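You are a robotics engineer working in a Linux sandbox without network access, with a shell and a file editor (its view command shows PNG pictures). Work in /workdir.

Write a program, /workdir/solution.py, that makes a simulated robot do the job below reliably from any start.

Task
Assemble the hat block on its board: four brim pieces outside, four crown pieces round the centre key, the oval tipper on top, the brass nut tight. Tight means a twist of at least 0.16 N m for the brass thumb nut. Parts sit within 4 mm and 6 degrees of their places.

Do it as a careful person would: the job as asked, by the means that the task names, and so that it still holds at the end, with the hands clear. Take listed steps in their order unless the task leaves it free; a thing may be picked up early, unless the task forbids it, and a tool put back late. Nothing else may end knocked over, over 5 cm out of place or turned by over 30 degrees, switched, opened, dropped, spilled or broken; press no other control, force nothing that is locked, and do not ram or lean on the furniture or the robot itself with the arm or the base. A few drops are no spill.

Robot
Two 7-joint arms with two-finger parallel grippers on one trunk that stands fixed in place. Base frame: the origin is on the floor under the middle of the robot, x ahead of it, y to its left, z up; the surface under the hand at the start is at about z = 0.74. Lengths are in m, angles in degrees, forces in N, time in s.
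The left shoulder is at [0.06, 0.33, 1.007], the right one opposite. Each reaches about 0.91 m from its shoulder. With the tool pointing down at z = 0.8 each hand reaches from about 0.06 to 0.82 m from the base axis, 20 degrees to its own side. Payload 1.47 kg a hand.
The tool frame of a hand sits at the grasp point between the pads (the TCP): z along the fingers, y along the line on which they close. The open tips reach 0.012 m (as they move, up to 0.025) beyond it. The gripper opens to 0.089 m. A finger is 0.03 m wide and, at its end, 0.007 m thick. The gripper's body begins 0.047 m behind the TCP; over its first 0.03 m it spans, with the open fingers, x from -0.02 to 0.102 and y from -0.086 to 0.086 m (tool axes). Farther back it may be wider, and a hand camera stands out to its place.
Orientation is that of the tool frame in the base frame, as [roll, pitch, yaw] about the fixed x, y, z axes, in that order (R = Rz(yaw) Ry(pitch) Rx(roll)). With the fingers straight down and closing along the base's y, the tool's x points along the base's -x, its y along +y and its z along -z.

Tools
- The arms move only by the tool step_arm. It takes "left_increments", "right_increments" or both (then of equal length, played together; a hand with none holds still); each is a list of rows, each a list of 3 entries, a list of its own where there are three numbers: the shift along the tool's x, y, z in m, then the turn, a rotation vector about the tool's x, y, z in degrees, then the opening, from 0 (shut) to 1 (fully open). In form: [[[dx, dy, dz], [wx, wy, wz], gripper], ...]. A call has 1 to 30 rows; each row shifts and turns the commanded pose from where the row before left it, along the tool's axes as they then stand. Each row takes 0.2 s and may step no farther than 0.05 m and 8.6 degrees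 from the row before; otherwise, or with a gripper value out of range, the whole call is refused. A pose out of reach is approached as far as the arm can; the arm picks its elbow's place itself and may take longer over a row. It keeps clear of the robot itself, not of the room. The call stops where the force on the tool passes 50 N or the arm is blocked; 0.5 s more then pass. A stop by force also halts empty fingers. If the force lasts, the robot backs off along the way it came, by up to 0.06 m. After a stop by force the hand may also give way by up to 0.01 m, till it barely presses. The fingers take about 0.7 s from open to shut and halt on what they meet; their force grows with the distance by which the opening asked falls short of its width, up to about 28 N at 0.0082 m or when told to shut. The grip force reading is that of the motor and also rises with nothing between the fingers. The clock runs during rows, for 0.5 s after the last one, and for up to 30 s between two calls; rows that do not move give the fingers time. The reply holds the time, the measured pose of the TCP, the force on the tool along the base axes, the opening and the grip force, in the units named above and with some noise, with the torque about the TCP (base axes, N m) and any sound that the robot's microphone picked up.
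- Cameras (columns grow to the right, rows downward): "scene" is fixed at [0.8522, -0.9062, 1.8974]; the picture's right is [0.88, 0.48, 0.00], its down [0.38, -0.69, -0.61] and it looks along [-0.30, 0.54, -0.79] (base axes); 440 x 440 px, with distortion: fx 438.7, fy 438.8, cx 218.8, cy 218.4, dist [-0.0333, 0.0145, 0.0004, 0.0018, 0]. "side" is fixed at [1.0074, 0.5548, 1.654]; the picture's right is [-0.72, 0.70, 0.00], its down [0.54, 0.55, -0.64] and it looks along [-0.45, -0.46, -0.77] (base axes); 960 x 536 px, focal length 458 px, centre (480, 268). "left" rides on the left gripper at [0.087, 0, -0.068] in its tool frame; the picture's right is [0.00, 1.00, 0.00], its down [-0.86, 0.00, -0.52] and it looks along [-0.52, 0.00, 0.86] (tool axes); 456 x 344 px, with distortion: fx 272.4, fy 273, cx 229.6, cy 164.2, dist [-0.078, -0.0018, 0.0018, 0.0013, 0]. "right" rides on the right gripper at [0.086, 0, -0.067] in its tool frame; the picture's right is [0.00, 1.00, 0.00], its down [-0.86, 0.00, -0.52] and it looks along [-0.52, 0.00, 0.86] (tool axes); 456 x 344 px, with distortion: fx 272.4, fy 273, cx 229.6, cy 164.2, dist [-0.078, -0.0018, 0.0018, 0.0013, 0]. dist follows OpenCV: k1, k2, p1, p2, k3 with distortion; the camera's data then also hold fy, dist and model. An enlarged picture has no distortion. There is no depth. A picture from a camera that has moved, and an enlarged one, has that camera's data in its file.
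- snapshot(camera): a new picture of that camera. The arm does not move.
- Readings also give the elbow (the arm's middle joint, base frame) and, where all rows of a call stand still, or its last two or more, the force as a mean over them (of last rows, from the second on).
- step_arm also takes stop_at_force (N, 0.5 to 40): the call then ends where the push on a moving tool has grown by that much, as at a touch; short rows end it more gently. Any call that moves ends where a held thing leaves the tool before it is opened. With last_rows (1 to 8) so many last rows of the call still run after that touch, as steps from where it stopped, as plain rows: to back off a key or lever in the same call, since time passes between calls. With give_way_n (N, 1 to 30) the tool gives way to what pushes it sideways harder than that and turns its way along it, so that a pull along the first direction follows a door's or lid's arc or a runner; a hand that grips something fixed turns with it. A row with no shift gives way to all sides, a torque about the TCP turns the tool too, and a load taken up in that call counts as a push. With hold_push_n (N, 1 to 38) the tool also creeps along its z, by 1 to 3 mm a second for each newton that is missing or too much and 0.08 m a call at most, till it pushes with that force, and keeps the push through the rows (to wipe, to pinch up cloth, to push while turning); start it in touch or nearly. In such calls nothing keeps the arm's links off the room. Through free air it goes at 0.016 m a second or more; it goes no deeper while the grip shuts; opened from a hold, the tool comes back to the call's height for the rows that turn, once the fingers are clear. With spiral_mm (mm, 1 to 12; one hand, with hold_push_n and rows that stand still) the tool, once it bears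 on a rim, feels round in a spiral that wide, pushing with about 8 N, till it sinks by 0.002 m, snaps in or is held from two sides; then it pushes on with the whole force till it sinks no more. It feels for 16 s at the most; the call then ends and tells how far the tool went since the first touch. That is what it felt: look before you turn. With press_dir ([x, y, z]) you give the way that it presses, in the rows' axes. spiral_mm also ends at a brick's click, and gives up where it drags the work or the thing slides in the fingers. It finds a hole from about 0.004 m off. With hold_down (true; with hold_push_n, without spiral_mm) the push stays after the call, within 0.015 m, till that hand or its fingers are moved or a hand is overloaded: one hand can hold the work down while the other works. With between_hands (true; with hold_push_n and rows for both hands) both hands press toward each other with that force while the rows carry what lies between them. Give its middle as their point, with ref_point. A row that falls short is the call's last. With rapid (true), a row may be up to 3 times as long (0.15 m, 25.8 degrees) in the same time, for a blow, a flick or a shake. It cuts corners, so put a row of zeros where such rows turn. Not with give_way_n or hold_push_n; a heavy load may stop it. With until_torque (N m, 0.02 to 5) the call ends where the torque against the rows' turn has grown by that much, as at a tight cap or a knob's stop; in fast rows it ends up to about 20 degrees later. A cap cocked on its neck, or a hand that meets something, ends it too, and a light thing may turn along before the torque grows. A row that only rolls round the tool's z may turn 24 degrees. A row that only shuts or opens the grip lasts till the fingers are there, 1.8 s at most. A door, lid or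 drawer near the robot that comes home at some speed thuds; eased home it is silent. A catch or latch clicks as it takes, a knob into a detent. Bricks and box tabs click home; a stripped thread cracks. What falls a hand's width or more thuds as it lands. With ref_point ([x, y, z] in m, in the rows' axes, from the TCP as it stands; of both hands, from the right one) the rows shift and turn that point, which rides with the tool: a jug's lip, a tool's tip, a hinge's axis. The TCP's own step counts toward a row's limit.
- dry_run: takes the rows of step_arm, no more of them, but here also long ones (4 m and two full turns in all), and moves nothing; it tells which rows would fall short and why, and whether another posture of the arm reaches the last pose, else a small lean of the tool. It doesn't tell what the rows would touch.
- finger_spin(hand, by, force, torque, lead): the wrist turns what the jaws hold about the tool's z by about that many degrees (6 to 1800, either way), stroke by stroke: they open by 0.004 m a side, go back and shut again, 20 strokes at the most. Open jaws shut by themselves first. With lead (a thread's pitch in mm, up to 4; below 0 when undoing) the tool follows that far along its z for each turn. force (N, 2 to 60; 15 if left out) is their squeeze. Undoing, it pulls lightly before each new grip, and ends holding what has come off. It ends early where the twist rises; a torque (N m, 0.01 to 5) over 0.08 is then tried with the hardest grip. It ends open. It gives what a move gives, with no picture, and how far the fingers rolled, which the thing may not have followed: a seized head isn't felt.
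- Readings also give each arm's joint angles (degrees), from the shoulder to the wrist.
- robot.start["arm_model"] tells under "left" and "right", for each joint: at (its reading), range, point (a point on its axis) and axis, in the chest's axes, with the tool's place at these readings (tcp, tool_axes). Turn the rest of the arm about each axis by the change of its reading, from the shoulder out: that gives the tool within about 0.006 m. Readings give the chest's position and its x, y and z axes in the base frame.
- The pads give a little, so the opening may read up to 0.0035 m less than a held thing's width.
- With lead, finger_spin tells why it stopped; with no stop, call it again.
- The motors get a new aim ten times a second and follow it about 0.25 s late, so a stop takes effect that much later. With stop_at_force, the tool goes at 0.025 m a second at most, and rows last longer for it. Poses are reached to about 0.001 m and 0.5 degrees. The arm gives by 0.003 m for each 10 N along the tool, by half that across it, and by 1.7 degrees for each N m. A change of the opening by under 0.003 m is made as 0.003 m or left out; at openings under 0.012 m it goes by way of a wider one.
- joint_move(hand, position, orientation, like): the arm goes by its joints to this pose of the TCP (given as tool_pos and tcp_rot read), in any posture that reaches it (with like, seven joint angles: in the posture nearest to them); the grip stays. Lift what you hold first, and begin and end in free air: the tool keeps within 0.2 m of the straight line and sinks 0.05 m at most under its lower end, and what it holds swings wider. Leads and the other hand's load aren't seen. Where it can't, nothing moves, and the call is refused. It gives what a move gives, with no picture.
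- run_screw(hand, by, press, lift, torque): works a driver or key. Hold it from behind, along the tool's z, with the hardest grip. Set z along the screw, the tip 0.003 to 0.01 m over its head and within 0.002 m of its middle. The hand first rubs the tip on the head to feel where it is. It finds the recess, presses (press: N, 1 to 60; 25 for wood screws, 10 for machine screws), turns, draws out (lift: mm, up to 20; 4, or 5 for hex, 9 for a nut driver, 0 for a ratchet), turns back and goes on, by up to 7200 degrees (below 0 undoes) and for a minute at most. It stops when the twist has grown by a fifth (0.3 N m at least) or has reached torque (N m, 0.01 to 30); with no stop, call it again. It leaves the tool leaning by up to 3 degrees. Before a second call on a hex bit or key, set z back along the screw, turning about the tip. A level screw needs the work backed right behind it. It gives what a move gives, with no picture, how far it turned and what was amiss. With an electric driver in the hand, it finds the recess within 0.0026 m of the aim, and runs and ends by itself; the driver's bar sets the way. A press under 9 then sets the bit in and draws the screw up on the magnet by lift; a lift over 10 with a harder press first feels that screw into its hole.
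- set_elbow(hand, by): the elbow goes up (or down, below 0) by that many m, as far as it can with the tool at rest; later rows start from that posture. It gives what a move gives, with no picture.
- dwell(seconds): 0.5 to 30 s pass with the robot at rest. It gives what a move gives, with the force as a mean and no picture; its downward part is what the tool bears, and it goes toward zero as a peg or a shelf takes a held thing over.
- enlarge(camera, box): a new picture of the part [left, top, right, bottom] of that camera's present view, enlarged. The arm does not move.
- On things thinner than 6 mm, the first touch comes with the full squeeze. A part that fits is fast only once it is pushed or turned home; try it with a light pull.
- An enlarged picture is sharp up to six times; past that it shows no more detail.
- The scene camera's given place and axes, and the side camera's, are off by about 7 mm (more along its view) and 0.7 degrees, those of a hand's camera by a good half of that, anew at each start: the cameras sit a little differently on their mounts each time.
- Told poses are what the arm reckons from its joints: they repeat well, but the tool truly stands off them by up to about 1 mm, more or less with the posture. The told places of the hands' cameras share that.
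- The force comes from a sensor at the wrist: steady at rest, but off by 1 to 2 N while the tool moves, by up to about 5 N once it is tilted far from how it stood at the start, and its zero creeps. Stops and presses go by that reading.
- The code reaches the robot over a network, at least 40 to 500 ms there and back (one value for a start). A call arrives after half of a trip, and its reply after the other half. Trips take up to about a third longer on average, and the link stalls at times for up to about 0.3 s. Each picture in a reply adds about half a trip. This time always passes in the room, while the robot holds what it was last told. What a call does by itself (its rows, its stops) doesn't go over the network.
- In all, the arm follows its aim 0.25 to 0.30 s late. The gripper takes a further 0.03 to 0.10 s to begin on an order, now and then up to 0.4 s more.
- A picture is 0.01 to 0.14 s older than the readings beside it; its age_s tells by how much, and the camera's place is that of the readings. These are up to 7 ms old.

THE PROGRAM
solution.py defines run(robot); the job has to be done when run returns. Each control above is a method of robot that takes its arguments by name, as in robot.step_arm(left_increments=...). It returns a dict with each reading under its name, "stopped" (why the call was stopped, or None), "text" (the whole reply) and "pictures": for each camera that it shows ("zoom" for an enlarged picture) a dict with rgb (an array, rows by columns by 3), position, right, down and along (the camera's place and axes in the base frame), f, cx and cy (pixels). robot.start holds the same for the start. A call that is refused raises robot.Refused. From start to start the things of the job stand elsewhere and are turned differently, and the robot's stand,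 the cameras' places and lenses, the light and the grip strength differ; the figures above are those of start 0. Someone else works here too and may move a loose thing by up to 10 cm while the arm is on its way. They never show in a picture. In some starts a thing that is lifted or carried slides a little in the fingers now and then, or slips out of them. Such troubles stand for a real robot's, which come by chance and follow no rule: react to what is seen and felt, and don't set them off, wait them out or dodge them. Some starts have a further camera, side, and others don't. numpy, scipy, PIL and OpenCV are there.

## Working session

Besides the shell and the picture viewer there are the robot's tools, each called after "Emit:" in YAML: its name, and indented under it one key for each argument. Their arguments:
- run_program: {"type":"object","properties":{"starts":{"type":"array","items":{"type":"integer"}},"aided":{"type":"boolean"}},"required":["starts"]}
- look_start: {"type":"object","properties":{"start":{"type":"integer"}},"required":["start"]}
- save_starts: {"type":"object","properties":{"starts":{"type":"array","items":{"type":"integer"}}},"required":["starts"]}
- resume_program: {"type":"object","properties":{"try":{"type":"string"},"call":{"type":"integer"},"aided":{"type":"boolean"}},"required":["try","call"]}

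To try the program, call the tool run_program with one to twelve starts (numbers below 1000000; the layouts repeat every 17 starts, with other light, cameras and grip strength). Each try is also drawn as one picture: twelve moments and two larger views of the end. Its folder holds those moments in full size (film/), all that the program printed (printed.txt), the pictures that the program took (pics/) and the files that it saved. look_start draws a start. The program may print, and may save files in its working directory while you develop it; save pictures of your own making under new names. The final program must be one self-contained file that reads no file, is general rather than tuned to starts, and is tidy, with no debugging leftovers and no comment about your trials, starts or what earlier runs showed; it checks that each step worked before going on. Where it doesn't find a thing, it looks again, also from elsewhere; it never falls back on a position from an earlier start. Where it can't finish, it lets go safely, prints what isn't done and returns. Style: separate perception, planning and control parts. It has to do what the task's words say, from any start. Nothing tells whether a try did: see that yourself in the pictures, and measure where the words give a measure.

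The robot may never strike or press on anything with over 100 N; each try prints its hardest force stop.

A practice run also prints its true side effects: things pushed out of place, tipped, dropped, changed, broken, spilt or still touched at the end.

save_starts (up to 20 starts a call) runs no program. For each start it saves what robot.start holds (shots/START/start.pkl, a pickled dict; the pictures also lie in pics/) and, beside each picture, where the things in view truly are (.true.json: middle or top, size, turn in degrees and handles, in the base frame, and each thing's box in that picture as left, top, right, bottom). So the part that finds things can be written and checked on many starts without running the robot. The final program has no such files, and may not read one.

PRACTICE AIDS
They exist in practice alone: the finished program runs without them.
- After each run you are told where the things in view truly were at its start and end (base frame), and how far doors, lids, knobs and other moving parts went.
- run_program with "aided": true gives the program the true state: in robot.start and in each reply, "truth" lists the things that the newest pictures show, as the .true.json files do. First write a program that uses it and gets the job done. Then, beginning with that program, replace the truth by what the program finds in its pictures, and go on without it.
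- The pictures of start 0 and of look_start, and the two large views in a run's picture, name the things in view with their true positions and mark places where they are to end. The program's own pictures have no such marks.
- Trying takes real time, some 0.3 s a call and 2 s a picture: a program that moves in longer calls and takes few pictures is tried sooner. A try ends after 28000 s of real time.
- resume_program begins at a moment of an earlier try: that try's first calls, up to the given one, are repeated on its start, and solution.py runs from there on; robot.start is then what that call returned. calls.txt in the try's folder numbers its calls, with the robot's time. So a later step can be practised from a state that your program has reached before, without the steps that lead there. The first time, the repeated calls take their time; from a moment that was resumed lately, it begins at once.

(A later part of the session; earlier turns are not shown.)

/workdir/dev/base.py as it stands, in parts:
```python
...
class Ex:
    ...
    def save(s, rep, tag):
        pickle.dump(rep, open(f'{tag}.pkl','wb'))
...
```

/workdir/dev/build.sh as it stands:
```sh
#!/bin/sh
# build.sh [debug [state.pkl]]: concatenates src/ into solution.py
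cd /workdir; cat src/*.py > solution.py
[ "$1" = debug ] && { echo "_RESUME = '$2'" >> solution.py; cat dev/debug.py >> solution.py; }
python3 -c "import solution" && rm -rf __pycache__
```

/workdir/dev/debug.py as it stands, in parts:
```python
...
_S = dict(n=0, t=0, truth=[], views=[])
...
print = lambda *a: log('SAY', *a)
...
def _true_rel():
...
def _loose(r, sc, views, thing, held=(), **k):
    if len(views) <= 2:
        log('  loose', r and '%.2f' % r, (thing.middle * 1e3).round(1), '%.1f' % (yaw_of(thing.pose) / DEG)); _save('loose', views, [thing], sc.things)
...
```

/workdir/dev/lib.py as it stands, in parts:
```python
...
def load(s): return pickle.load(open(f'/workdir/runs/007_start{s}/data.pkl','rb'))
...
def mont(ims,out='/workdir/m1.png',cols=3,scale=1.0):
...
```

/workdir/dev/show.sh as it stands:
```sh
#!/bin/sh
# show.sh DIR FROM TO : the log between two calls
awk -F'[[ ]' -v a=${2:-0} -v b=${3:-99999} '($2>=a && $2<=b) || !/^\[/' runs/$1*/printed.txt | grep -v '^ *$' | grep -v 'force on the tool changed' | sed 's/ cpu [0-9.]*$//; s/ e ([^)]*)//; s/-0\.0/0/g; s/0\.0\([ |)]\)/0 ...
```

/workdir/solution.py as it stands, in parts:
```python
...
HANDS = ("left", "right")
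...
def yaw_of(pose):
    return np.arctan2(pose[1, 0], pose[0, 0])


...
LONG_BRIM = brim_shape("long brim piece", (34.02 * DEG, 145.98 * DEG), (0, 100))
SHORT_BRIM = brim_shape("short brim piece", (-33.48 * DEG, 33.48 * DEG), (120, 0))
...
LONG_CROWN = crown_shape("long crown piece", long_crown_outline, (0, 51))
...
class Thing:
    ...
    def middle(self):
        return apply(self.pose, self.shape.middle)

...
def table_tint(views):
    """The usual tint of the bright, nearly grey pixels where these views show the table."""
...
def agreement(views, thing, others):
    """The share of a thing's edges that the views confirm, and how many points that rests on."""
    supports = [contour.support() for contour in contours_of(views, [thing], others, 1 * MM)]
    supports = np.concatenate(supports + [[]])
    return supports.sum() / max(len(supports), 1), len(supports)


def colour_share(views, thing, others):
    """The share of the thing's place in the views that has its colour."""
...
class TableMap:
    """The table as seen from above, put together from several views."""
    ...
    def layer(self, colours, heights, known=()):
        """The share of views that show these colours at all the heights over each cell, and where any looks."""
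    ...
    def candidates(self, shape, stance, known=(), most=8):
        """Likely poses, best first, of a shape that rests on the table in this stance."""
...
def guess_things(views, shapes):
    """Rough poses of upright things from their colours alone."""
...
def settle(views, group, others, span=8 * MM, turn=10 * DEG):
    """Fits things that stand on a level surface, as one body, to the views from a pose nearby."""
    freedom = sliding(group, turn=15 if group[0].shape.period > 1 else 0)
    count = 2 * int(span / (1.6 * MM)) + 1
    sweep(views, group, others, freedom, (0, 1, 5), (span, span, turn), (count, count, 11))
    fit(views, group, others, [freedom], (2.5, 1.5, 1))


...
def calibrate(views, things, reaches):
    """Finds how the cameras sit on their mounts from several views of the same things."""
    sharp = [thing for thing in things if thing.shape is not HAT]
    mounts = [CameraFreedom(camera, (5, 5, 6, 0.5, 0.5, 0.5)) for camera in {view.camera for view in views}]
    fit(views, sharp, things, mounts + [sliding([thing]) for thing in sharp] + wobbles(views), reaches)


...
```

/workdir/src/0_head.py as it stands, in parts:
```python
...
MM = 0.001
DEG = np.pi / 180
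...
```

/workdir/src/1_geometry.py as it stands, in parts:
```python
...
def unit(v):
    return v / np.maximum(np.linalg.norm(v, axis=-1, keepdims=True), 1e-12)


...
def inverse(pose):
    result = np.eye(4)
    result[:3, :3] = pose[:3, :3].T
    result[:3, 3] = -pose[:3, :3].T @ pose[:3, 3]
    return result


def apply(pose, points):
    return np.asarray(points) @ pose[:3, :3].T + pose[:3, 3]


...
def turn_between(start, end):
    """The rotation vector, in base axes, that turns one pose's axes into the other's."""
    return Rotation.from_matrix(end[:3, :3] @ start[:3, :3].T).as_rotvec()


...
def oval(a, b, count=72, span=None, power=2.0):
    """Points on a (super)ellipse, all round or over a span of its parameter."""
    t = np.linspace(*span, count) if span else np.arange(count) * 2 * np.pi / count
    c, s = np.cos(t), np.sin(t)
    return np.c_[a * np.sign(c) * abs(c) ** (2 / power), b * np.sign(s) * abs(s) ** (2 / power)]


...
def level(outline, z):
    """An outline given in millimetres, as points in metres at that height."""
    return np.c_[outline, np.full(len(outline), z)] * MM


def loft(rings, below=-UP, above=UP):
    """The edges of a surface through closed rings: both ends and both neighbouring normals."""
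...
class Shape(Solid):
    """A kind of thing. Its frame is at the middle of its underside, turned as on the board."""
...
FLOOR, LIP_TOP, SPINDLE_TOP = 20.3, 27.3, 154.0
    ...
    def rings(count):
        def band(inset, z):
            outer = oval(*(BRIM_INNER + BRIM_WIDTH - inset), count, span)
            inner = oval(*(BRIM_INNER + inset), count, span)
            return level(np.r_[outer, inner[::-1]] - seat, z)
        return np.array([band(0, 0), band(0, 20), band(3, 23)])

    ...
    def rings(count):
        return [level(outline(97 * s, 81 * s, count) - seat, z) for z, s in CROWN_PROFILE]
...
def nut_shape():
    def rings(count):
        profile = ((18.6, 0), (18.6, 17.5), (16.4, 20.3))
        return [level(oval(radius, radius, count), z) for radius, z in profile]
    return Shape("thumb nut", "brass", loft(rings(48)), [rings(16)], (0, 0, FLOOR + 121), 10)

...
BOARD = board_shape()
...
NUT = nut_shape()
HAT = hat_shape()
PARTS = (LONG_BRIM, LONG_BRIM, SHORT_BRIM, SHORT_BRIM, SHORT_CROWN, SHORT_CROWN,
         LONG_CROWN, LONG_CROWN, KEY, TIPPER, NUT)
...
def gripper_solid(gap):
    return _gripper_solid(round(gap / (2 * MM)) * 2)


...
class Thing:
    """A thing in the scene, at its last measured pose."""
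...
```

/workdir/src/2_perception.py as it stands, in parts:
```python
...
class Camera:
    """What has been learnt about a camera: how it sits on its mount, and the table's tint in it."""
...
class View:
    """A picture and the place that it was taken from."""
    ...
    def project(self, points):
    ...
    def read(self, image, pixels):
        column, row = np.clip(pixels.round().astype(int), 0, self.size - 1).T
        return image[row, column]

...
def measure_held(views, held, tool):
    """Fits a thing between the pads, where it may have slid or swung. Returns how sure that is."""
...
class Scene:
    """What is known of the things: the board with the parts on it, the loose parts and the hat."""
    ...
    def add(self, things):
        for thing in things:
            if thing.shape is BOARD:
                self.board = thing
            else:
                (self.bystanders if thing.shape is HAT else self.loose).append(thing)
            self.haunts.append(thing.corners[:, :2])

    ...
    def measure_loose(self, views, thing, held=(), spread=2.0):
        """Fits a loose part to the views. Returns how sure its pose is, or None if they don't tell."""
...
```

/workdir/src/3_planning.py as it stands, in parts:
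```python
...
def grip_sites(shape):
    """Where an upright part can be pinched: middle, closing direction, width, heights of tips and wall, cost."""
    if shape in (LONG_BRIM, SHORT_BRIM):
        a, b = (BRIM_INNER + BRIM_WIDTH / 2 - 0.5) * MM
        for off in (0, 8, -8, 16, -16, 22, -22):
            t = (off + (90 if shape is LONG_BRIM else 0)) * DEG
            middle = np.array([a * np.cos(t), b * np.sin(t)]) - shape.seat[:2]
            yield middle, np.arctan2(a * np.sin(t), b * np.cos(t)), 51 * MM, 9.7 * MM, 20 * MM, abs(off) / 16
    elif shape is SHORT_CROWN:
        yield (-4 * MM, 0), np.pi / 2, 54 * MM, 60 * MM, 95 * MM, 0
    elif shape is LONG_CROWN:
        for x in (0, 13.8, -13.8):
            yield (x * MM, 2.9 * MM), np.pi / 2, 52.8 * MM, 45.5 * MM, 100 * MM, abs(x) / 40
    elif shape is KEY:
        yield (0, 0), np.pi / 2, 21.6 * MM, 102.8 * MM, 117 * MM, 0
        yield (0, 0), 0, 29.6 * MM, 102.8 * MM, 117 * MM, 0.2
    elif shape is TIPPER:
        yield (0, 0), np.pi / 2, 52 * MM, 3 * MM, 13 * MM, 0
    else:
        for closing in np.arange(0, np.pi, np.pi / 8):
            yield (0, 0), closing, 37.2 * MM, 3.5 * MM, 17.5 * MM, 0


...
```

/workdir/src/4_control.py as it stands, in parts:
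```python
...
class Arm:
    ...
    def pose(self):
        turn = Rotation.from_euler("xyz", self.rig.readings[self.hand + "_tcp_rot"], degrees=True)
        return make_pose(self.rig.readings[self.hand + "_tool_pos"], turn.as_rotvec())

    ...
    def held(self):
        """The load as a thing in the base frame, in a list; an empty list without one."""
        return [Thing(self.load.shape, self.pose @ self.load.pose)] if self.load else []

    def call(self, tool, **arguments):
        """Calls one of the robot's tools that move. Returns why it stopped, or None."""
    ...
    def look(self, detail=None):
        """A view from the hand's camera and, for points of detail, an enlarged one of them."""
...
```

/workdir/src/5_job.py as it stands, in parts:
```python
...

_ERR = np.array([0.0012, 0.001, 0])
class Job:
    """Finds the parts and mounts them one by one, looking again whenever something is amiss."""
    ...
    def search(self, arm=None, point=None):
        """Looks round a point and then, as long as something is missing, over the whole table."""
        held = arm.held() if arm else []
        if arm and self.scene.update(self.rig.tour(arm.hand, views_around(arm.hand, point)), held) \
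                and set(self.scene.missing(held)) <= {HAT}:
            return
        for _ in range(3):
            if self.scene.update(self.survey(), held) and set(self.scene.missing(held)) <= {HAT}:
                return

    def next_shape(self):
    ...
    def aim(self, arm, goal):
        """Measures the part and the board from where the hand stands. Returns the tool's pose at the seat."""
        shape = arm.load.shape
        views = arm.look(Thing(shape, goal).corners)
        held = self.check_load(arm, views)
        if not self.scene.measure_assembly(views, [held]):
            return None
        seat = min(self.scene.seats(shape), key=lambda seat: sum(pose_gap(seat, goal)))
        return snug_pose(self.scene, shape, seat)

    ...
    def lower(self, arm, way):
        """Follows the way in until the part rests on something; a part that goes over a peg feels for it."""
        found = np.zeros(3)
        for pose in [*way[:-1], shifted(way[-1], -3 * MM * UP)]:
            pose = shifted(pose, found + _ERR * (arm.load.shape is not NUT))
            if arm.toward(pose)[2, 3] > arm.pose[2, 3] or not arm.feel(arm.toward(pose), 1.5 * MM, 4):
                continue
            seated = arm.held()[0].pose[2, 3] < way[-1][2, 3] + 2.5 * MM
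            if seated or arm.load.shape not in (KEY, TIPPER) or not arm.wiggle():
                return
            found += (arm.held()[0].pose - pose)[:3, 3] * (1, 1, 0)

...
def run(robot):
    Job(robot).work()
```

```bash
cd /workdir; W=700 dev/show.sh 015 | grep -v '  gap 8\|  gap 7\|loose\|snug\|asm True\|feel  ' | sed 's/lbp.*lcp/lcp/'
```

```text
[409 0] CAL (3.9 0.9 2.5|-0.3 0.2 0) (2.5 -1.2 10.4|-0.2 0 -0.2)
[409 0] PLAN centre key right at [ 0.621 -0.446] c0 p0 r0 g(0,-0) o44 seat[0.54 0.07]
[415 717]   gap 43.6 -> 43.9 [ 0.  -0.3 -0.1]
[421 726]   gap 0 -> 22.1 [ 0.4 -0.2 -0.3]
[426 736]   held 0.86 (-0.8 0.9 -0.6|0.1 -0.2 0)
[430 740]   held 0.85 (-1.0 1.0 -0.3|0.1 -0.1 0.1)
[432 743]   square (0.6 -0.3 0.4|0.1 0 0.1)
[434 749]   feel TOUCH (-0.3 0.3 6.4|0.1 0.1 0.1) [-0.3 -0.5  0.4] [23.6, 33.8, 25.6, 67.8, -14.0, 81.1, -45.6]
[435 759]   spin ['right_tool_pos: [0.538, 0.0737, 0.9211]', 'right_tcp_rot: [-179.9, 0.1, 93.1]', 'right_wrist_force: [-0.5, -0.6, -1.4]', 'right_ft_torque: [0.0, 0.09, 0.04]', 'right_finger_gap: 0.0221', 'right_finger_force: 28.1', 'the right tool went since the first touch: [0003, 0001, 0797]'] None
[436 761]   feel TOUCH (-0.1 -0.1 21.6|0 -0.1 0) [-0.4  0.  -2. ] [22.5, 35.3, 24.8, 79.0, -15.1, 69.0, -44.4]
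[437 771]   stopped step_arm stopped in row 1 (right hand): it sank and bears again, or is held from two sides; the commanded pose is now the measured one
[437 771]   spin ['right_tool_pos: [0.5364, 0.0718, 0.8869]', 'right_tcp_rot: [179.3, -0.7, 93.4]', 'right_wrist_force: [0.8, 0.8, -1.9]', 'right_ft_torque: [0.0, 02, 0.03]', 'right_finger_gap: 0.0221', 'right_finger_force: 27.7', 'the right tool went since the first touch: [0015, 0017, 0004]', 'stopped in row 1 (right hand): it sank and bears again, or is held from two sides; the commanded pose is now the measured one'] stopped in row 1 (right hand): it sank and bears again, or is held from two sides; the commanded pose is now the measured one
[439 772]   held 0.59 (-0.5 0.8 -0.9|0.4 -1.3 0.4)
[440 773]   gap 28.6 -> 28.7 [ 0.  -0.1 -0.2]
[446 781] TRUE board [0.537, 0.072] -87.0 lcp(-0.1 0.8 -0.3|-1 t0) ck(0 0 -0.8|0 t0)
[446 781] PLAN tipper right at [ 0.4   -0.225] c0 p0 r0 g(-0,0) o74 seat[0.54 0.07]
[459 805]   gap 0 -> 52.1 [ 0.3 -0.3  0.4]
[464 813]   held 0.87 (-0.2 1.0 -0.9|-0.1 0.2 0)
[468 817]   held 0.88 (-0.2 0.2 -0.6|-0.1 0.3 0)
[470 821]   square (-0.4 0.3 -0.1|0.2 0 0)
[471 825]   feel TOUCH (-0.1 -1.0 5.9|0.3 0 0) [0.1 0.  0.3] [32.0, 34.0, 10.8, 81.0, -6.6, 65.7, -49.5]
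[472 833]   stopped step_arm stopped in row 1 (right hand): it sank and bears again, or is held from two sides; the commanded pose is now the measured one
[472 833]   spin ['right_tool_pos: [0.5361, 0.0733, 0.8852]', 'right_tcp_rot: [-180.0, 0.7, 93.3]', 'right_wrist_force: [0.6, -0.8, 0.8]', 'right_ft_torque: [0.02, 0.04, 0.02]', 'right_finger_gap: 0.0521', 'right_finger_force: 26.8', 'the right tool went since the first touch: [0028, 0.0018, 0173]', 'stopped in row 1 (right hand): it sank and bears again, or is held from two sides; the commanded pose is now the measured one'] stopped in row 1 (right hand): it sank and bears again, or is held from two sides; the commanded pose is now the measured one
[474 834]   held 0.84 (-0.1 0.6 -0.8|-0.1 0.8 0.1)
[475 836]   gap 58.6 -> 58.7 [ 0.3 -0.1  0.2]
[481 843] TRUE board [0.537, 0.072] -87.0 lcp(-0.1 0.8 -0.3|-1 t0) ck(0 0 -0.8|0 t0) t(-1.1 -0.9 -0.7|0 t0)
[481 843] PLAN thumb nut right at [ 0.472 -0.293] c0 p0 r0 g(-0,0) o59 seat[0.54 0.07]
[487 852]   gap 59.2 -> 58.7 [0.  0.  0.3]
[494 867]   gap 0 -> 37.6 [ 0.2 -0.3  0.2]
[499 876]   held 0.74 (-9.1 0.4 7.8|0.6 -3.6 -0.1)
[503 880]   held 0.69 (-8.8 0.2 8.5|1.4 -3.9 0)
[508 888]   square (0.1 0.4 -0.2|-0.2 0.5 -0.3)
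[510 892]   feel TOUCH (-0.1 0.2 7.2|-0.3 0.6 -0.3) [0.5 0.2 0.9] [28.4, 32.2, 16.1, 82.1, -10.5, 63.5, -0.9]
[511 924]   stopped finger_spin the grip shut on nothing
[511 924]   spin ['right_tool_pos: [0.5433, 0.0727, 0.9278]', 'right_tcp_rot: [178.0, -2.9, 57.1]', 'right_wrist_force: [0.0, 0.1, 0.7]', 'right_ft_torque: [05, 0.02, 0.03]', 'right_finger_gap: 0.0', 'right_finger_force: 15.8', 'fingers rolled: 350.0', 'strokes: 3', 'stopped: the grip shut on nothing'] the grip shut on nothing
[511 924] SAY time: 923.5
left_tool_pos: [0.2699, 0.5801, 1.1004]
left_tcp_rot: [179.9, 0.2, 49.9]
left_wrist_force: [-0.7, 0.0, -0.1]
left_mean force: [-0.79, 06, 08]
left_ft_torque: [01, 09, 0.01]
left_finger_gap: 0.0581
left_finger_force: 0.0
left_joint angles: [-50.4, -28.8, 0.2, 122.0, 0.2, 86.9, -0.3]
left_elbow: [0002, 0.2568, 1.2889]
right_tool_pos: [0.5433, 0.0727, 0.9278]
right_tcp_rot: [178.0, -2.9, 57.1]
right_wrist_force: [0.0, 0.1, 0.7]
right_mean force: [0.13, 0.07, 0.54]
right_ft_torque: [05, 0.02, 0.03]
right_finger_gap: 0.0
right_finger_force: 15.8
right_joint angles: [27.5, 31.4, 16.9, 82.7, -11.0, 64.1, -10.7]
right_elbow: [0.226, -0.2259, 1.231]
chest position: [0001, 0.0, 1.0069]
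chest axes: [[1.0, 0.0, 0.0], [0.0, 1.0, 0.0], [0.0, 0.0, 1.0]]
fingers rolled: 350.0
strokes: 3
stopped: the grip shut on nothing
[512 926]   stopped finger_spin the jaws are shut, and hold nothing
[512 926]   spin ['right_tool_pos: [0.5433, 0.0727, 0.9278]', 'right_tcp_rot: [178.0, -2.9, 57.1]', 'right_wrist_force: [0.2, 0.1, 0.5]', 'right_ft_torque: [05, 0.05, 0.04]', 'right_finger_gap: 0.0', 'right_finger_force: 15.5', 'fingers rolled: 0.0', 'strokes: 0', 'stopped: the jaws are shut, and hold nothing'] the jaws are shut, and hold nothing
[512 926] SAY time: 925.7
left_tool_pos: [0.2699, 0.5801, 1.1004]
left_tcp_rot: [179.9, 0.2, 49.9]
left_wrist_force: [-0.8, -0.1, -0.2]
left_mean force: [-0.76, 09, 06]
left_ft_torque: [0.02, -0.11, 0.01]
left_finger_gap: 0.0581
left_finger_force: 0.0
left_joint angles: [-50.4, -28.8, 0.2, 122.0, 0.2, 86.9, -0.3]
left_elbow: [0002, 0.2568, 1.2889]
right_tool_pos: [0.5433, 0.0727, 0.9278]
right_tcp_rot: [178.0, -2.9, 57.1]
right_wrist_force: [0.2, 0.1, 0.5]
right_mean force: [0.1, 0.08, 0.55]
right_ft_torque: [05, 0.05, 0.04]
right_finger_gap: 0.0
right_finger_force: 15.5
right_joint angles: [27.5, 31.4, 16.9, 82.7, -11.0, 64.1, -10.7]
right_elbow: [0.226, -0.2259, 1.231]
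chest position: [0001, 0.0, 1.0069]
chest axes: [[1.0, 0.0, 0.0], [0.0, 1.0, 0.0], [0.0, 0.0, 1.0]]
fingers rolled: 0.0
strokes: 0
stopped: the jaws are shut, and hold nothing
[513 928]   stopped finger_spin the jaws are shut, and hold nothing
[513 928]   spin ['right_tool_pos: [0.5433, 0.0728, 0.9278]', 'right_tcp_rot: [178.0, -2.9, 57.1]', 'right_wrist_force: [0.2, 0.2, 0.6]', 'right_ft_torque: [07, 0.06, 0.03]', 'right_finger_gap: 0.0', 'right_finger_force: 15.3', 'fingers rolled: 0.0', 'strokes: 0', 'stopped: the jaws are shut, and hold nothing'] the jaws are shut, and hold nothing
[513 928] SAY time: 927.9
left_tool_pos: [0.2699, 0.5801, 1.1004]
left_tcp_rot: [179.9, 0.2, 49.9]
left_wrist_force: [-0.7, -0.1, -0.1]
left_mean force: [-0.76, -0.1, 08]
left_ft_torque: [0.0, -0.1, 0.01]
left_finger_gap: 0.0581
left_finger_force: 0.1
left_joint angles: [-50.4, -28.8, 0.2, 122.0, 0.2, 86.9, -0.3]
left_elbow: [0002, 0.2568, 1.2889]
right_tool_pos: [0.5433, 0.0728, 0.9278]
right_tcp_rot: [178.0, -2.9, 57.1]
right_wrist_force: [0.2, 0.2, 0.6]
right_mean force: [0.12, 0.1, 0.56]
right_ft_torque: [07, 0.06, 0.03]
right_finger_gap: 0.0
right_finger_force: 15.3
right_joint angles: [27.5, 31.4, 16.9, 82.7, -11.0, 64.1, -10.7]
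right_elbow: [0.226, -0.2259, 1.231]
chest position: [0001, 0.0, 1.0069]
chest axes: [[1.0, 0.0, 0.0], [0.0, 1.0, 0.0], [0.0, 0.0, 1.0]]
fingers rolled: 0.0
strokes: 0
stopped: the jaws are shut, and hold nothing
[514 929]   gap 50 -> 49.5 [0.2 0.  0.5]
[516 932] TRUE board [0.537, 0.072] -87.0 lcp(-0.1 0.8 -0.3|-1 t0) ck(0 0 -0.8|0 t0) t(-1.1 -0.9 -0.7|0 t0) tn(24.4 -12.3 -0.4|32 t0)
[517 936] END TRUE board [0.537, 0.072] -87.0 lcp(-0.1 0.8 -0.3|-1 t0) ck(0 0 -0.8|0 t0) t(-1.1 -0.9 -0.7|0 t0) tn(24.4 -12.3 -0.4|32 t0)
```

```bash
cd /workdir; sed -i 's|s/-0\\.0/0/g; s/0\\.0\\(\[ .)\]\\)/0\\1/g|s/-0\\.0\\b/0/g; s/\\b0\\.0\\b/0/g|' dev/show.sh; cat dev/show.sh | tail -1; dev/show.sh 015 482 503 | grep loose; ls runs/015_start1/o4[89]* runs/015_start1/o5*; python3 - <<'E'
from PIL import Image
import glob
d='/workdir/runs/015_start1/'
f=sorted(glob.glob(d+'o49*_loose.jpg'))[-1]
a=[Image.open(x) for x in (d+'o503_held.jpg',f,d+'o499_held.jpg')]
W=Image.new('RGB',(1824,1376)); W.paste(a[0],(0,0)); W.paste(a[1],(0,688)); W.paste(a[2].crop((0,0,912,688)),(912,688)); W.resize((1368,1032)).save('/workdir/m1.png')
E
```

```text
awk -F'[[ ]' -v a=${2:-0} -v b=${3:-99999} '($2>=a && $2<=b) || !/^\[/' runs/$1*/printed.txt | grep -v '^ *$' | grep -v 'force on the tool changed' | sed 's/ cpu [0-9.]*$//; s/ e ([^)]*)//; s/-0\.0\b/0/g; s/\b0\.0\b/0/g' | cut -c1-${W:-200}
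[486 850]   loose 0.75 [ 470.9 -293.7  750.2] 1.0
[491 862]   loose 0.71 [ 470.8 -293.7  750.2] 1.0
runs/015_start1/o481_asm.jpg
runs/015_start1/o486_loose.jpg
runs/015_start1/o491_loose.jpg
runs/015_start1/o499_asm.jpg
runs/015_start1/o499_held.jpg
runs/015_start1/o503_asm.jpg
runs/015_start1/o503_held.jpg
```

View /workdir/m1.png

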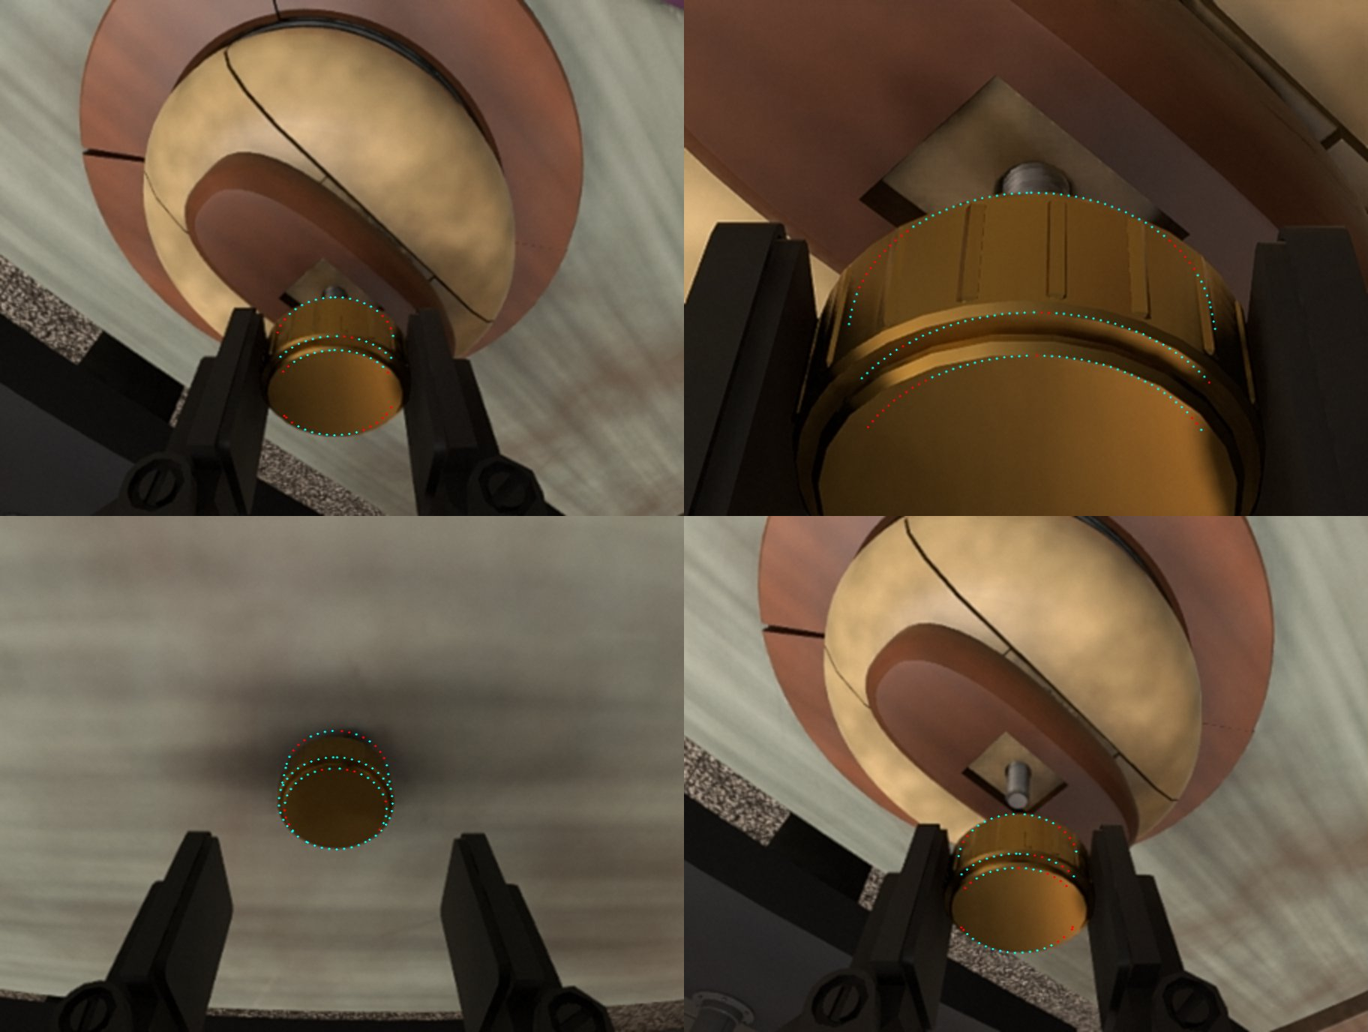

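```bash
cd /workdir; export OMP_NUM_THREADS=1 OPENBLAS_NUM_THREADS=1; cat >> dev/lib.py <<'E'
SH={s.name:s for s in (BOARD,HAT,*PARTS)}
class Shot:
    """One logged look of a debug run."""
    def __init__(s,e):
        s.n,s.hand,s.tool,s.gap,lp,off,tint,vs,s.truth,things,ln=e
        s.cam=Camera(); s.cam.offset,s.cam.tint=off,tint; g=Thing(gripper_solid(s.gap),s.tool); s.views=[]
        for d in vs:
            T=d['told']; s.views.append(View(s.cam,dict(rgb=d['rgb'],position=T[:3,3],right=T[:3,0],down=T[:3,1],along=T[:3,2],f=d['focal'][0],fy=d['focal'][1],cx=d['centre'][0],cy=d['centre'][1],dist=d['lens']),g))
        s.held=Thing(SH[ln],s.tool@lp) if ln else None
        s.scene=Scene()
        for nm,P,m in things:
            t=Thing(SH[nm],P)
            s.scene.mounted.append(t) if m else s.scene.add([t])
def shots(run): return {e[0]:Shot(e) for e in pickle.load(open(glob.glob(f'/workdir/runs/{run}*/views.pkl')[0],'rb'))}
E
cat > /tmp/a.py <<'E'
exec(open('/workdir/dev/lib.py').read())
S=shots('015'); s=S[499]; print([ (k,len(v.views)) for k,v in S.items()])
P=s.held.pose; print(inverse(s.tool)@P)
v=s.views[1]
im=cv2.resize(v.rgb,None,fx=3,fy=3,interpolation=cv2.INTER_CUBIC)
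im=np.clip(255*(im/255.)**0.6,0,255).astype(np.uint8)
v0=s.views[0]; im0=np.clip(255*(cv2.resize(v0.rgb[190:310,160:290],None,fx=8.6,fy=8.6,interpolation=cv2.INTER_CUBIC)/255.)**0.6,0,255).astype(np.uint8)
v1=S[503].views[1]; im1=np.clip(255*(cv2.resize(v1.rgb,None,fx=3,fy=3,interpolation=cv2.INTER_CUBIC)/255.)**0.6,0,255).astype(np.uint8)
Image.fromarray(im1).save('/workdir/m1.png')
# ring scan
eye=apply(inverse(P),v.pose[:3,3]); a0=np.arctan2(eye[1],eye[0]); print(eye*1e3)
def score(v,P,r,z,ang):
    p=apply(P,np.c_[r*np.cos(ang),r*np.sin(ang),np.full(len(ang),z)]*MM); u=v.project(p); t=unit(np.gradient(u,axis=0)); n=t[:,::-1]*(1,-1)
    ok=(u>3).all(1)&(u<v.size-3).all(1)
    f=lambda q: cv2.remap(v.tone,q[None].astype(np.float32),None,cv2.INTER_LINEAR)[0]
    return np.tanh(np.linalg.norm(f(u+.5*n)-f(u-.5*n),axis=1)/.5)[ok].mean()
from scipy.ndimage import maximum_filter
R=np.arange(14,20.5,.1); Z=np.arange(-3,24,.1)
P1=S[503].tool@inverse(s.tool)@P
for nm,vv,PP,ang in (('zoom',v1,P1,a0+np.linspace(-65,65,60)*DEG),('far',v0,P,a0+np.pi+np.linspace(-70,70,60)*DEG)):
    M=np.array([[score(vv,PP,r,z,ang) for z in Z] for r in R])
    pk=np.argwhere((M==maximum_filter(M,(15,9)))&(M>.35))
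    print(nm,[(round(R[i],1),round(Z[j],1),round(float(M[i,j]),2)) for i,j in pk])
E
python3 /tmp/a.py | sed 's/np.float64//g'
```

```text
[(414, 1), (418, 1), (426, 2), (430, 2), (439, 1), (446, 2), (451, 1), (456, 1), (464, 2), (468, 2), (474, 1), (481, 2), (486, 1), (491, 1), (499, 2), (503, 2), (516, 1)]
[[ 9.99974133e-01 -1.73071771e-03 -6.98126036e-03  1.22949297e-04]
 [-1.71857267e-03 -9.99997000e-01  1.74528587e-03 -3.55148935e-04]
 [-6.98426001e-03 -1.73324292e-03 -9.99974108e-01  2.81992519e-02]
 [ 0.00000000e+00  0.00000000e+00  0.00000000e+00  1.00000000e+00]]
[82.72204424 -3.71178525 85.29535746]
zoom [((14.0), (13.4), 0.65), ((14.1), (15.7), 0.72), ((14.5), (-0.9), 0.56), ((14.6), (12.6), 0.55), ((14.9), (14.3), 0.66), ((15.3), (0.1), 0.55), ((15.5), (17.1), 0.74), ((15.8), (15.2), 0.67), ((16.3), (1.4), 0.57), ((16.5), (-2.2), 0.35), ((16.5), (20.3), 0.92), ((16.7), (18.3), 0.77), ((17.0), (-1.1), 0.36), ((17.2), (19.6), 0.87), ((18.6), (4.5), 0.76), ((18.6), (18.2), 0.84), ((19.0), (22.8), 0.58), ((19.4), (17.8), 0.77)]
far [((14.2), (21.9), 0.81), ((15.7), (-3.0), 0.36), ((16.5), (21.3), 0.81), ((16.9), (-2.8), 0.35), ((17.3), (20.3), 0.79), ((18.1), (23.9), 0.41), ((18.3), (19.5), 0.8), ((19.6), (18.1), 0.81), ((20.2), (23.9), 0.47), ((20.3), (20.9), 0.4), ((20.3), (22.6), 0.39)]
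```

View /workdir/m1.png

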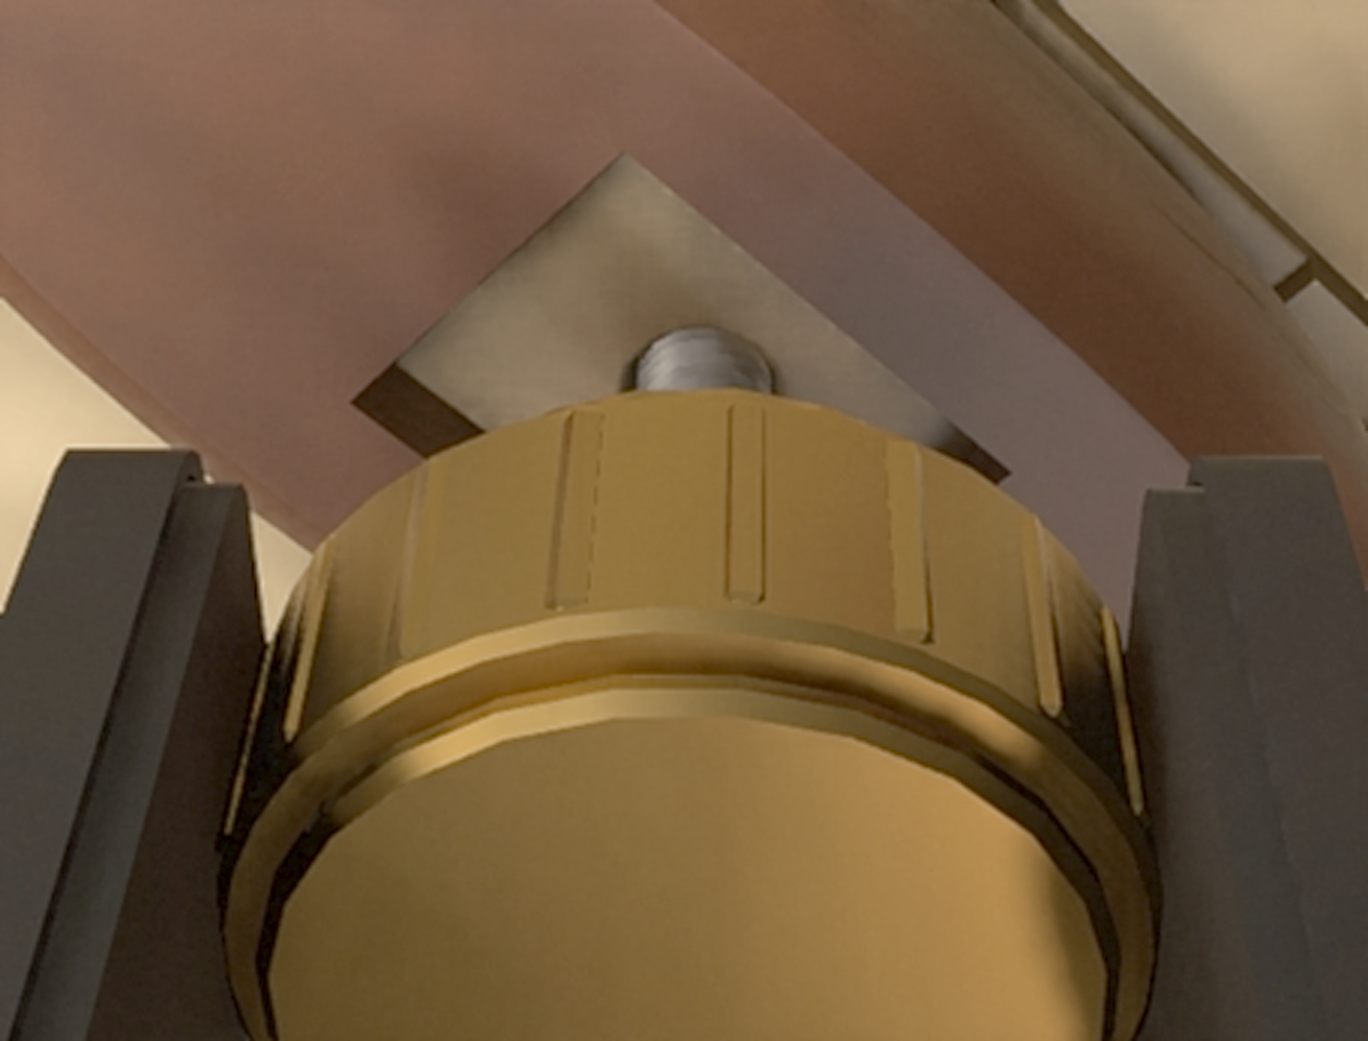

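```bash
cd /workdir; export OMP_NUM_THREADS=1 OPENBLAS_NUM_THREADS=1; python3 - <<'E'
p='src/1_geometry.py'; s=open(p).read()
s=s.replace('''        profile = ((18.6, 0), (18.6, 17.5), (16.4, 20.3))
        return [level(oval(radius, radius, count), z) for radius, z in profile]
    return Shape("thumb nut", "brass", loft(rings(48)), [rings(16)], (0, 0, FLOOR + 121), 10)''','''        profile = ((19.2, 5.3), (19.2, 17.8), (16.5, 20.6))
        return [level(oval(radius, radius, count), z) for radius, z in profile]
    collar = level(oval(15, 15, 16), 0)
    return Shape("thumb nut", "brass", loft(rings(48)), [[collar, *rings(16)]], (0, 0, FLOOR + 121), 10)''')
open(p,'w').write(s)
p='src/3_planning.py'; s=open(p).read()
s=s.replace("closing, 37.2 * MM, 3.5 * MM, 17.5 * MM, 0","closing, 38.2 * MM, 4 * MM, 17.5 * MM, 0")
open(p,'w').write(s)
p='src/5_job.py'; s=open(p).read()
s=s.replace("_ERR = np.array([0.0012, 0.001, 0])\n","").replace(" + _ERR * (arm.load.shape is not NUT)","")
s=s.replace("views = arm.look(Thing(shape, goal).corners)","views = arm.look(np.r_[Thing(shape, goal).corners, arm.held()[0].corners])")
s=s.replace('''        for _ in range(3):
            arm.call("finger_spin", hand=arm.hand, by=1800, force=15, torque=0.25, lead=1.25)
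            print(self.rig.readings["text"])
''','''        for _ in range(9):
            stopped = arm.call("finger_spin", hand=arm.hand, by=480, force=15, torque=0.25, lead=1.25)
            arm.look()
            print(_true_rel().split()[-6:], [t for t in _S["truth"] if "nut" in t["name"]])
            if stopped:
                break
''')
open(p,'w').write(s)
E
cat > /tmp/a.py <<'E'
exec(open('/workdir/dev/lib.py').read())
S=shots('015'); s=S[499]; L=inverse(s.tool)@s.held.pose
for n in (499,503):
    s=S[n]; h=Thing(NUT,s.tool@L); r=measure_held(s.views,h,s.tool); print(r,((inverse(s.tool)@h.pose)[:3,3]-L[:3,3])*1e3,turn_between(s.tool@L,h.pose)/DEG)
for n in (486,491):
    s=S[n]; t=s.scene.loose[0]; print(s.scene.measure_loose(s.views,t),t.middle)
E
python3 /tmp/a.py; dev/build.sh debug /workdir/runs/015_start1/state0481.pkl
```

```text
0.8999586309469273 [-2.22671705  1.53694979  1.58596951] [ 0.08496271 -0.54564244  0.91172462]
0.9249244086970719 [-0.84195618  0.39573975  0.94132597] [-0.58549998 -0.06968948 -0.1085073 ]
0.6687110179334299 [ 0.47079696 -0.29347704  0.7503    ]
0.668832738666772 [ 0.47093272 -0.29326276  0.7503    ]
```

Emit:
resume_program:
  try: "015_start1"
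  call: 481
  aided: true

```text
start 1: the program ran to its end; ended at 1085 s after 43 calls; force stops 0; side effects: none; picture: runs/016_start1/film.png
truly, at the start (base frame, m): block board middle [0.537, 0.072, 0.817], turned -87.0 degrees; long brim piece middle [0.38, 0.411, 0.751], turned -87.0 degrees; long brim piece middle [0.53, 0.398, 0.751], turned -84.0 degrees; short brim piece middle [0.69, 0.338, 0.751], turned -116.0 degrees; short brim piece middle [0.72, 0.555, 0.751], turned 172.0 degrees; short crown piece middle [0.456, -0.488, 0.79], turned 149.0 degrees; short crown piece middle [0.54, -0.208, 0.79], turned -86.0 degrees; long crown piece middle [0.687, -0.191, 0.79], turned 7.0 degrees; long crown piece middle [0.696, -0.292, 0.79], turned -174.0 degrees; centre key block middle [0.62, -0.445, 0.798], turned 161.0 degrees; oval tipper middle [0.399, -0.225, 0.75], turned -91.0 degrees; brass thumb nut middle [0.47, -0.293, 0.75], turned 175.0 degrees
truly, at the end (base frame, m): block board middle [0.537, 0.072, 0.817], turned -87.0 degrees; long brim piece middle [0.445, 0.065, 0.771], turned 95.0 degrees; long brim piece middle [0.63, 0.078, 0.771], turned -87.0 degrees; short brim piece middle [0.546, -0.048, 0.771], turned -86.0 degrees; short brim piece middle [0.53, 0.191, 0.771], turned 93.0 degrees; short crown piece middle [0.539, 0.008, 0.81], turned -87.0 degrees; short crown piece middle [0.534, 0.136, 0.81], turned 92.0 degrees; long crown piece middle [0.482, 0.07, 0.81], turned 93.0 degrees; long crown piece middle [0.592, 0.075, 0.81], turned -88.0 degrees; centre key block middle [0.537, 0.072, 0.818], turned -87.0 degrees; oval tipper middle [0.536, 0.073, 0.87], turned -87.0 degrees; brass thumb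 nut middle [0.537, 0.072, 0.891], turned 61.0 degrees
```

```bash
cd /workdir; W=520 dev/show.sh 016 | grep -v '  gap 8\|  gap 7\|snug\|asm True\|feel  ' | sed 's/lbp.*lcp/lcp/; s/right_//g'
```

```text
[481 0] CAL (3.9 0.9 2.5|-0.3 0.2 0) (2.5 -1.2 10.4|-0.2 0 -0.2)
[481 0] PLAN thumb nut right at [ 0.472 -0.293] c0.0 p0 r0 g(-0,0) o60 seat[0.54 0.07]
[486 851]   loose 0.71 [ 470.8 -293.4  750.3] 0.9
[487 853]   gap 60.2 -> 60.1 [0.1 0.  0.4]
[491 863]   loose 0.66 [ 470.6 -293.3  750.3] 0.9
[494 868]   gap 0 -> 37.6 [0.1 0.  0.6]
[499 877]   held 0.93 (-0.7 1.1 0.3|0.1 -0.4 -0.2)
[503 881]   held 0.93 (-1.0 0.7 0.2|0.1 -0.6 -0.5)
[508 888]   square (0.5 0.2 -0.6|-0.4 -0.1 -0.1)
[510 891]   feel TOUCH (0.3 0.2 14.6|-0.4 -0.1 -0.1) [0.1 0.  0.4] [28.3, 33.5, 16.5, 79.6, -10.2, 67.8, -1.1]
[511 922]   spin ['tool_pos: [0.5373, 0.0718, 0.9204]', 'tcp_rot: [-179.8, -0.6, -73.1]', 'wrist_force: [0.2, 0, 0.5]', 'ft_torque: [-0.05, 0.03, 0.04]', 'finger_gap: 0.0564', 'finger_force: 0', 'fingers rolled: 480.0', 'strokes: 4'] None
[512 922] SAY ['-0.7|0', 't0)', 'tn(0', '0', '6.4|17', 't0)'] [{'name': 'brass thumb nut', 'centre': [0.537, 0.072, 0.898], 'size': [0.038, 0.038, 0.02], 'yaw': 110.0, 'tilt': 0, 'foot_top_z': [0.888, 0.908]}]
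[513 960]   spin ['tool_pos: [0.5377, 0.0723, 0.9193]', 'tcp_rot: [179.1, -0.8, -13.9]', 'wrist_force: [0.4, -0.2, 0.1]', 'ft_torque: [-0.01, 0.07, 0.03]', 'finger_gap: 0.0571', 'finger_force: 0', 'fingers rolled: 480.0', 'strokes: 4'] None
[514 960] SAY ['-0.7|0', 't0)', 'tn(0', '0', '4.4|77', 't0)'] [{'name': 'brass thumb nut', 'centre': [0.537, 0.072, 0.896], 'size': [0.038, 0.038, 0.02], 'yaw': -10.0, 'tilt': 0, 'foot_top_z': [0.886, 0.906]}]
[515 1000]   spin ['tool_pos: [0.5367, 0.0723, 0.9175]', 'tcp_rot: [178.5, 0.5, 46.1]', 'wrist_force: [0.4, 0, 0.2]', 'ft_torque: [-0.04, 0.07, 0.02]', 'finger_gap: 0.0568', 'finger_force: 0.1', 'fingers rolled: 480.0', 'strokes: 5'] None
[516 1000] SAY ['-0.7|0', 't0)', 'tn(0', '0', '2.4|-39', 't0)'] [{'name': 'brass thumb nut', 'centre': [0.537, 0.072, 0.894], 'size': [0.038, 0.038, 0.02], 'yaw': -126.0, 'tilt': 0, 'foot_top_z': [0.884, 0.904]}]
[517 1031]   spin ['tool_pos: [0.5375, 0.0724, 0.9162]', 'tcp_rot: [179.3, -1.5, -73.7]', 'wrist_force: [0, -0.5, 0.2]', 'ft_torque: [0.04, 0.01, 0.02]', 'finger_gap: 0.0564', 'finger_force: 0', 'fingers rolled: 480.0', 'strokes: 4'] None
[518 1031] SAY ['-0.7|0', 't0)', 'tn(0', '0', '1.4|28', 't0)'] [{'name': 'brass thumb nut', 'centre': [0.537, 0.072, 0.893], 'size': [0.038, 0.038, 0.02], 'yaw': 121.0, 'tilt': 0, 'foot_top_z': [0.883, 0.903]}]
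[519 1077]   stopped finger_spin the twist at the wrist rose to the torque asked for
[519 1077]   spin ['tool_pos: [0.5378, 0.0726, 0.9157]', 'tcp_rot: [179.5, 1.1, 46.3]', 'wrist_force: [0.6, -0.3, 0.2]', 'ft_torque: [0.01, 0.12, 0.02]', 'finger_gap: 0.0551', 'finger_force: 0.1', 'fingers rolled: 412.0', 'strokes: 5', 'stopped: the twist at the wrist rose to the torque asked for'] the twist at the wrist rose to the torque asked for
[520 1077] SAY ['-0.7|0', 't0)', 'tn(0', '0', '-0.6|-32', 't0)'] [{'name': 'brass thumb nut', 'centre': [0.537, 0.072, 0.891], 'size': [0.038, 0.038, 0.02], 'yaw': 61.0, 'tilt': 0, 'foot_top_z': [0.881, 0.901]}]
[521 1079]   gap 50.0 -> 50.5 [ 0.6 -0.4  0.2]
[523 1082] TRUE board [0.537, 0.072] -87.0 lcp(-0.1 0.8 -0.3|-1 t0) ck(0 0 -0.8|0 t0) t(-1.1 -0.9 -0.7|0 t0) tn(0 0 -0.6|-32 t0)
[524 1085] END TRUE board [0.537, 0.072] -87.0 lcp(-0.1 0.8 -0.3|-1 t0) ck(0 0 -0.8|0 t0) t(-1.1 -0.9 -0.7|0 t0) tn(0 0 -0.6|-32 t0)
```

```bash
cd /workdir; export OMP_NUM_THREADS=1 OPENBLAS_NUM_THREADS=1
stat -c '%y %n' runs/012_start1/solution.py runs/012_start1/o094_loose.jpg runs/012_start1/o505_asm.jpg runs/012_start1/film.png runs/011_start1/film.png | cut -c12-19,36-
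cat > /tmp/a.py <<'E'
exec(open('/workdir/dev/lib.py').read())
S=shots('012'); ks=[k for k in S if k<=44]; cams={h:Camera() for h in HANDS}; V=[]
for k in ks:
    v=S[k].views[0]; v.camera=cams[S[k].hand]; V.append(v)
for h,c in cams.items(): c.tint=table_tint([v for v in V if v.camera is c])
plain=guess_things(V,[LONG_BRIM, LONG_BRIM, LONG_CROWN, LONG_CROWN, SHORT_BRIM, SHORT_BRIM])
print([(t.shape.name,t.middle.round(3)) for t in plain])
calibrate(V,plain,(12, 9, 6, 4, 3, 2)); print([(c.offset[:3,3]*1e3).round(1) for c in cams.values()])
T=TableMap(V)
for sc,p in T.candidates(LONG_CROWN,np.eye(4),(),7):
    t=Thing(LONG_CROWN,p); a=t.middle.round(3),round(yaw_of(p)/DEG); settle(V,[t],[]); print('%.2f'%sc,a,t.middle.round(3),round(yaw_of(t.pose)/DEG),agreement(V,t,[]),colour_share(V,t,[]))
L=T.layer(('wood',),(0.003,0.05,0.08))[0]
mont([(L[::-1,::-1]*255).astype(np.uint8)[50:300,270:520].repeat(2,0).repeat(2,1)[:344,:456]]+[v.rgb for v in V[7:]],cols=4,scale=.8)
E
python3 /tmp/a.py | sed 's/np.float64//g; s/array//g'
```

```text
02:20:35 runs/012_start1/solution.py
02:22:46 runs/012_start1/o094_loose.jpg
02:32:58 runs/012_start1/o505_asm.jpg
00:00:00 runs/012_start1/film.png
00:00:00 runs/011_start1/film.png
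[('long brim piece', ([0.535, 0.402, 0.752])), ('long brim piece', ([0.381, 0.409, 0.752])), ('long crown piece', ([ 0.689, -0.296,  0.79 ])), ('long crown piece', ([ 0.714, -0.185,  0.79 ])), ('short brim piece', ([0.726, 0.562, 0.752])), ('short brim piece', ([0.696, 0.338, 0.752]))]
[([4.1, 1.1, 1.8]), ([ 2.3, -0.5, 10.5])]
0.70 (([0.884, 0.793, 0.79 ]), 180) [0.89  0.799 0.79 ] 174 ((0.21833924929168222), 31) 0.945
0.66 (([ 0.689, -0.296,  0.79 ]), 180) [ 0.697 -0.293  0.79 ] -175 ((0.7772202145815579), 276) 0.993214588634436
0.66 (([ 0.711, -0.191,  0.79 ]), -10) [ 0.707 -0.192  0.79 ] -6 ((0.4545105101486863), 356) 0.9467501957713391
0.65 (([0.884, 0.802, 0.79 ]), 0) [0.875 0.811 0.79 ] 0 ((0.39872770190541246), 55) 0.9954128440366973
0.62 (([ 0.67 , -0.191,  0.79 ]), 20) [ 0.675 -0.195  0.79 ] 17 ((0.44376004501447386), 376) 0.9415162454873646
0.62 (([0.746, 0.79 , 0.79 ]), 180) [0.743 0.787 0.79 ] -170 ((0.3067196508023294), 57) 0.7534722222222222
0.60 (([0.701, 0.79 , 0.79 ]), 180) [0.707 0.793 0.79 ] 179 ((0.24735007174666587), 57) 0.7938144329896907
```

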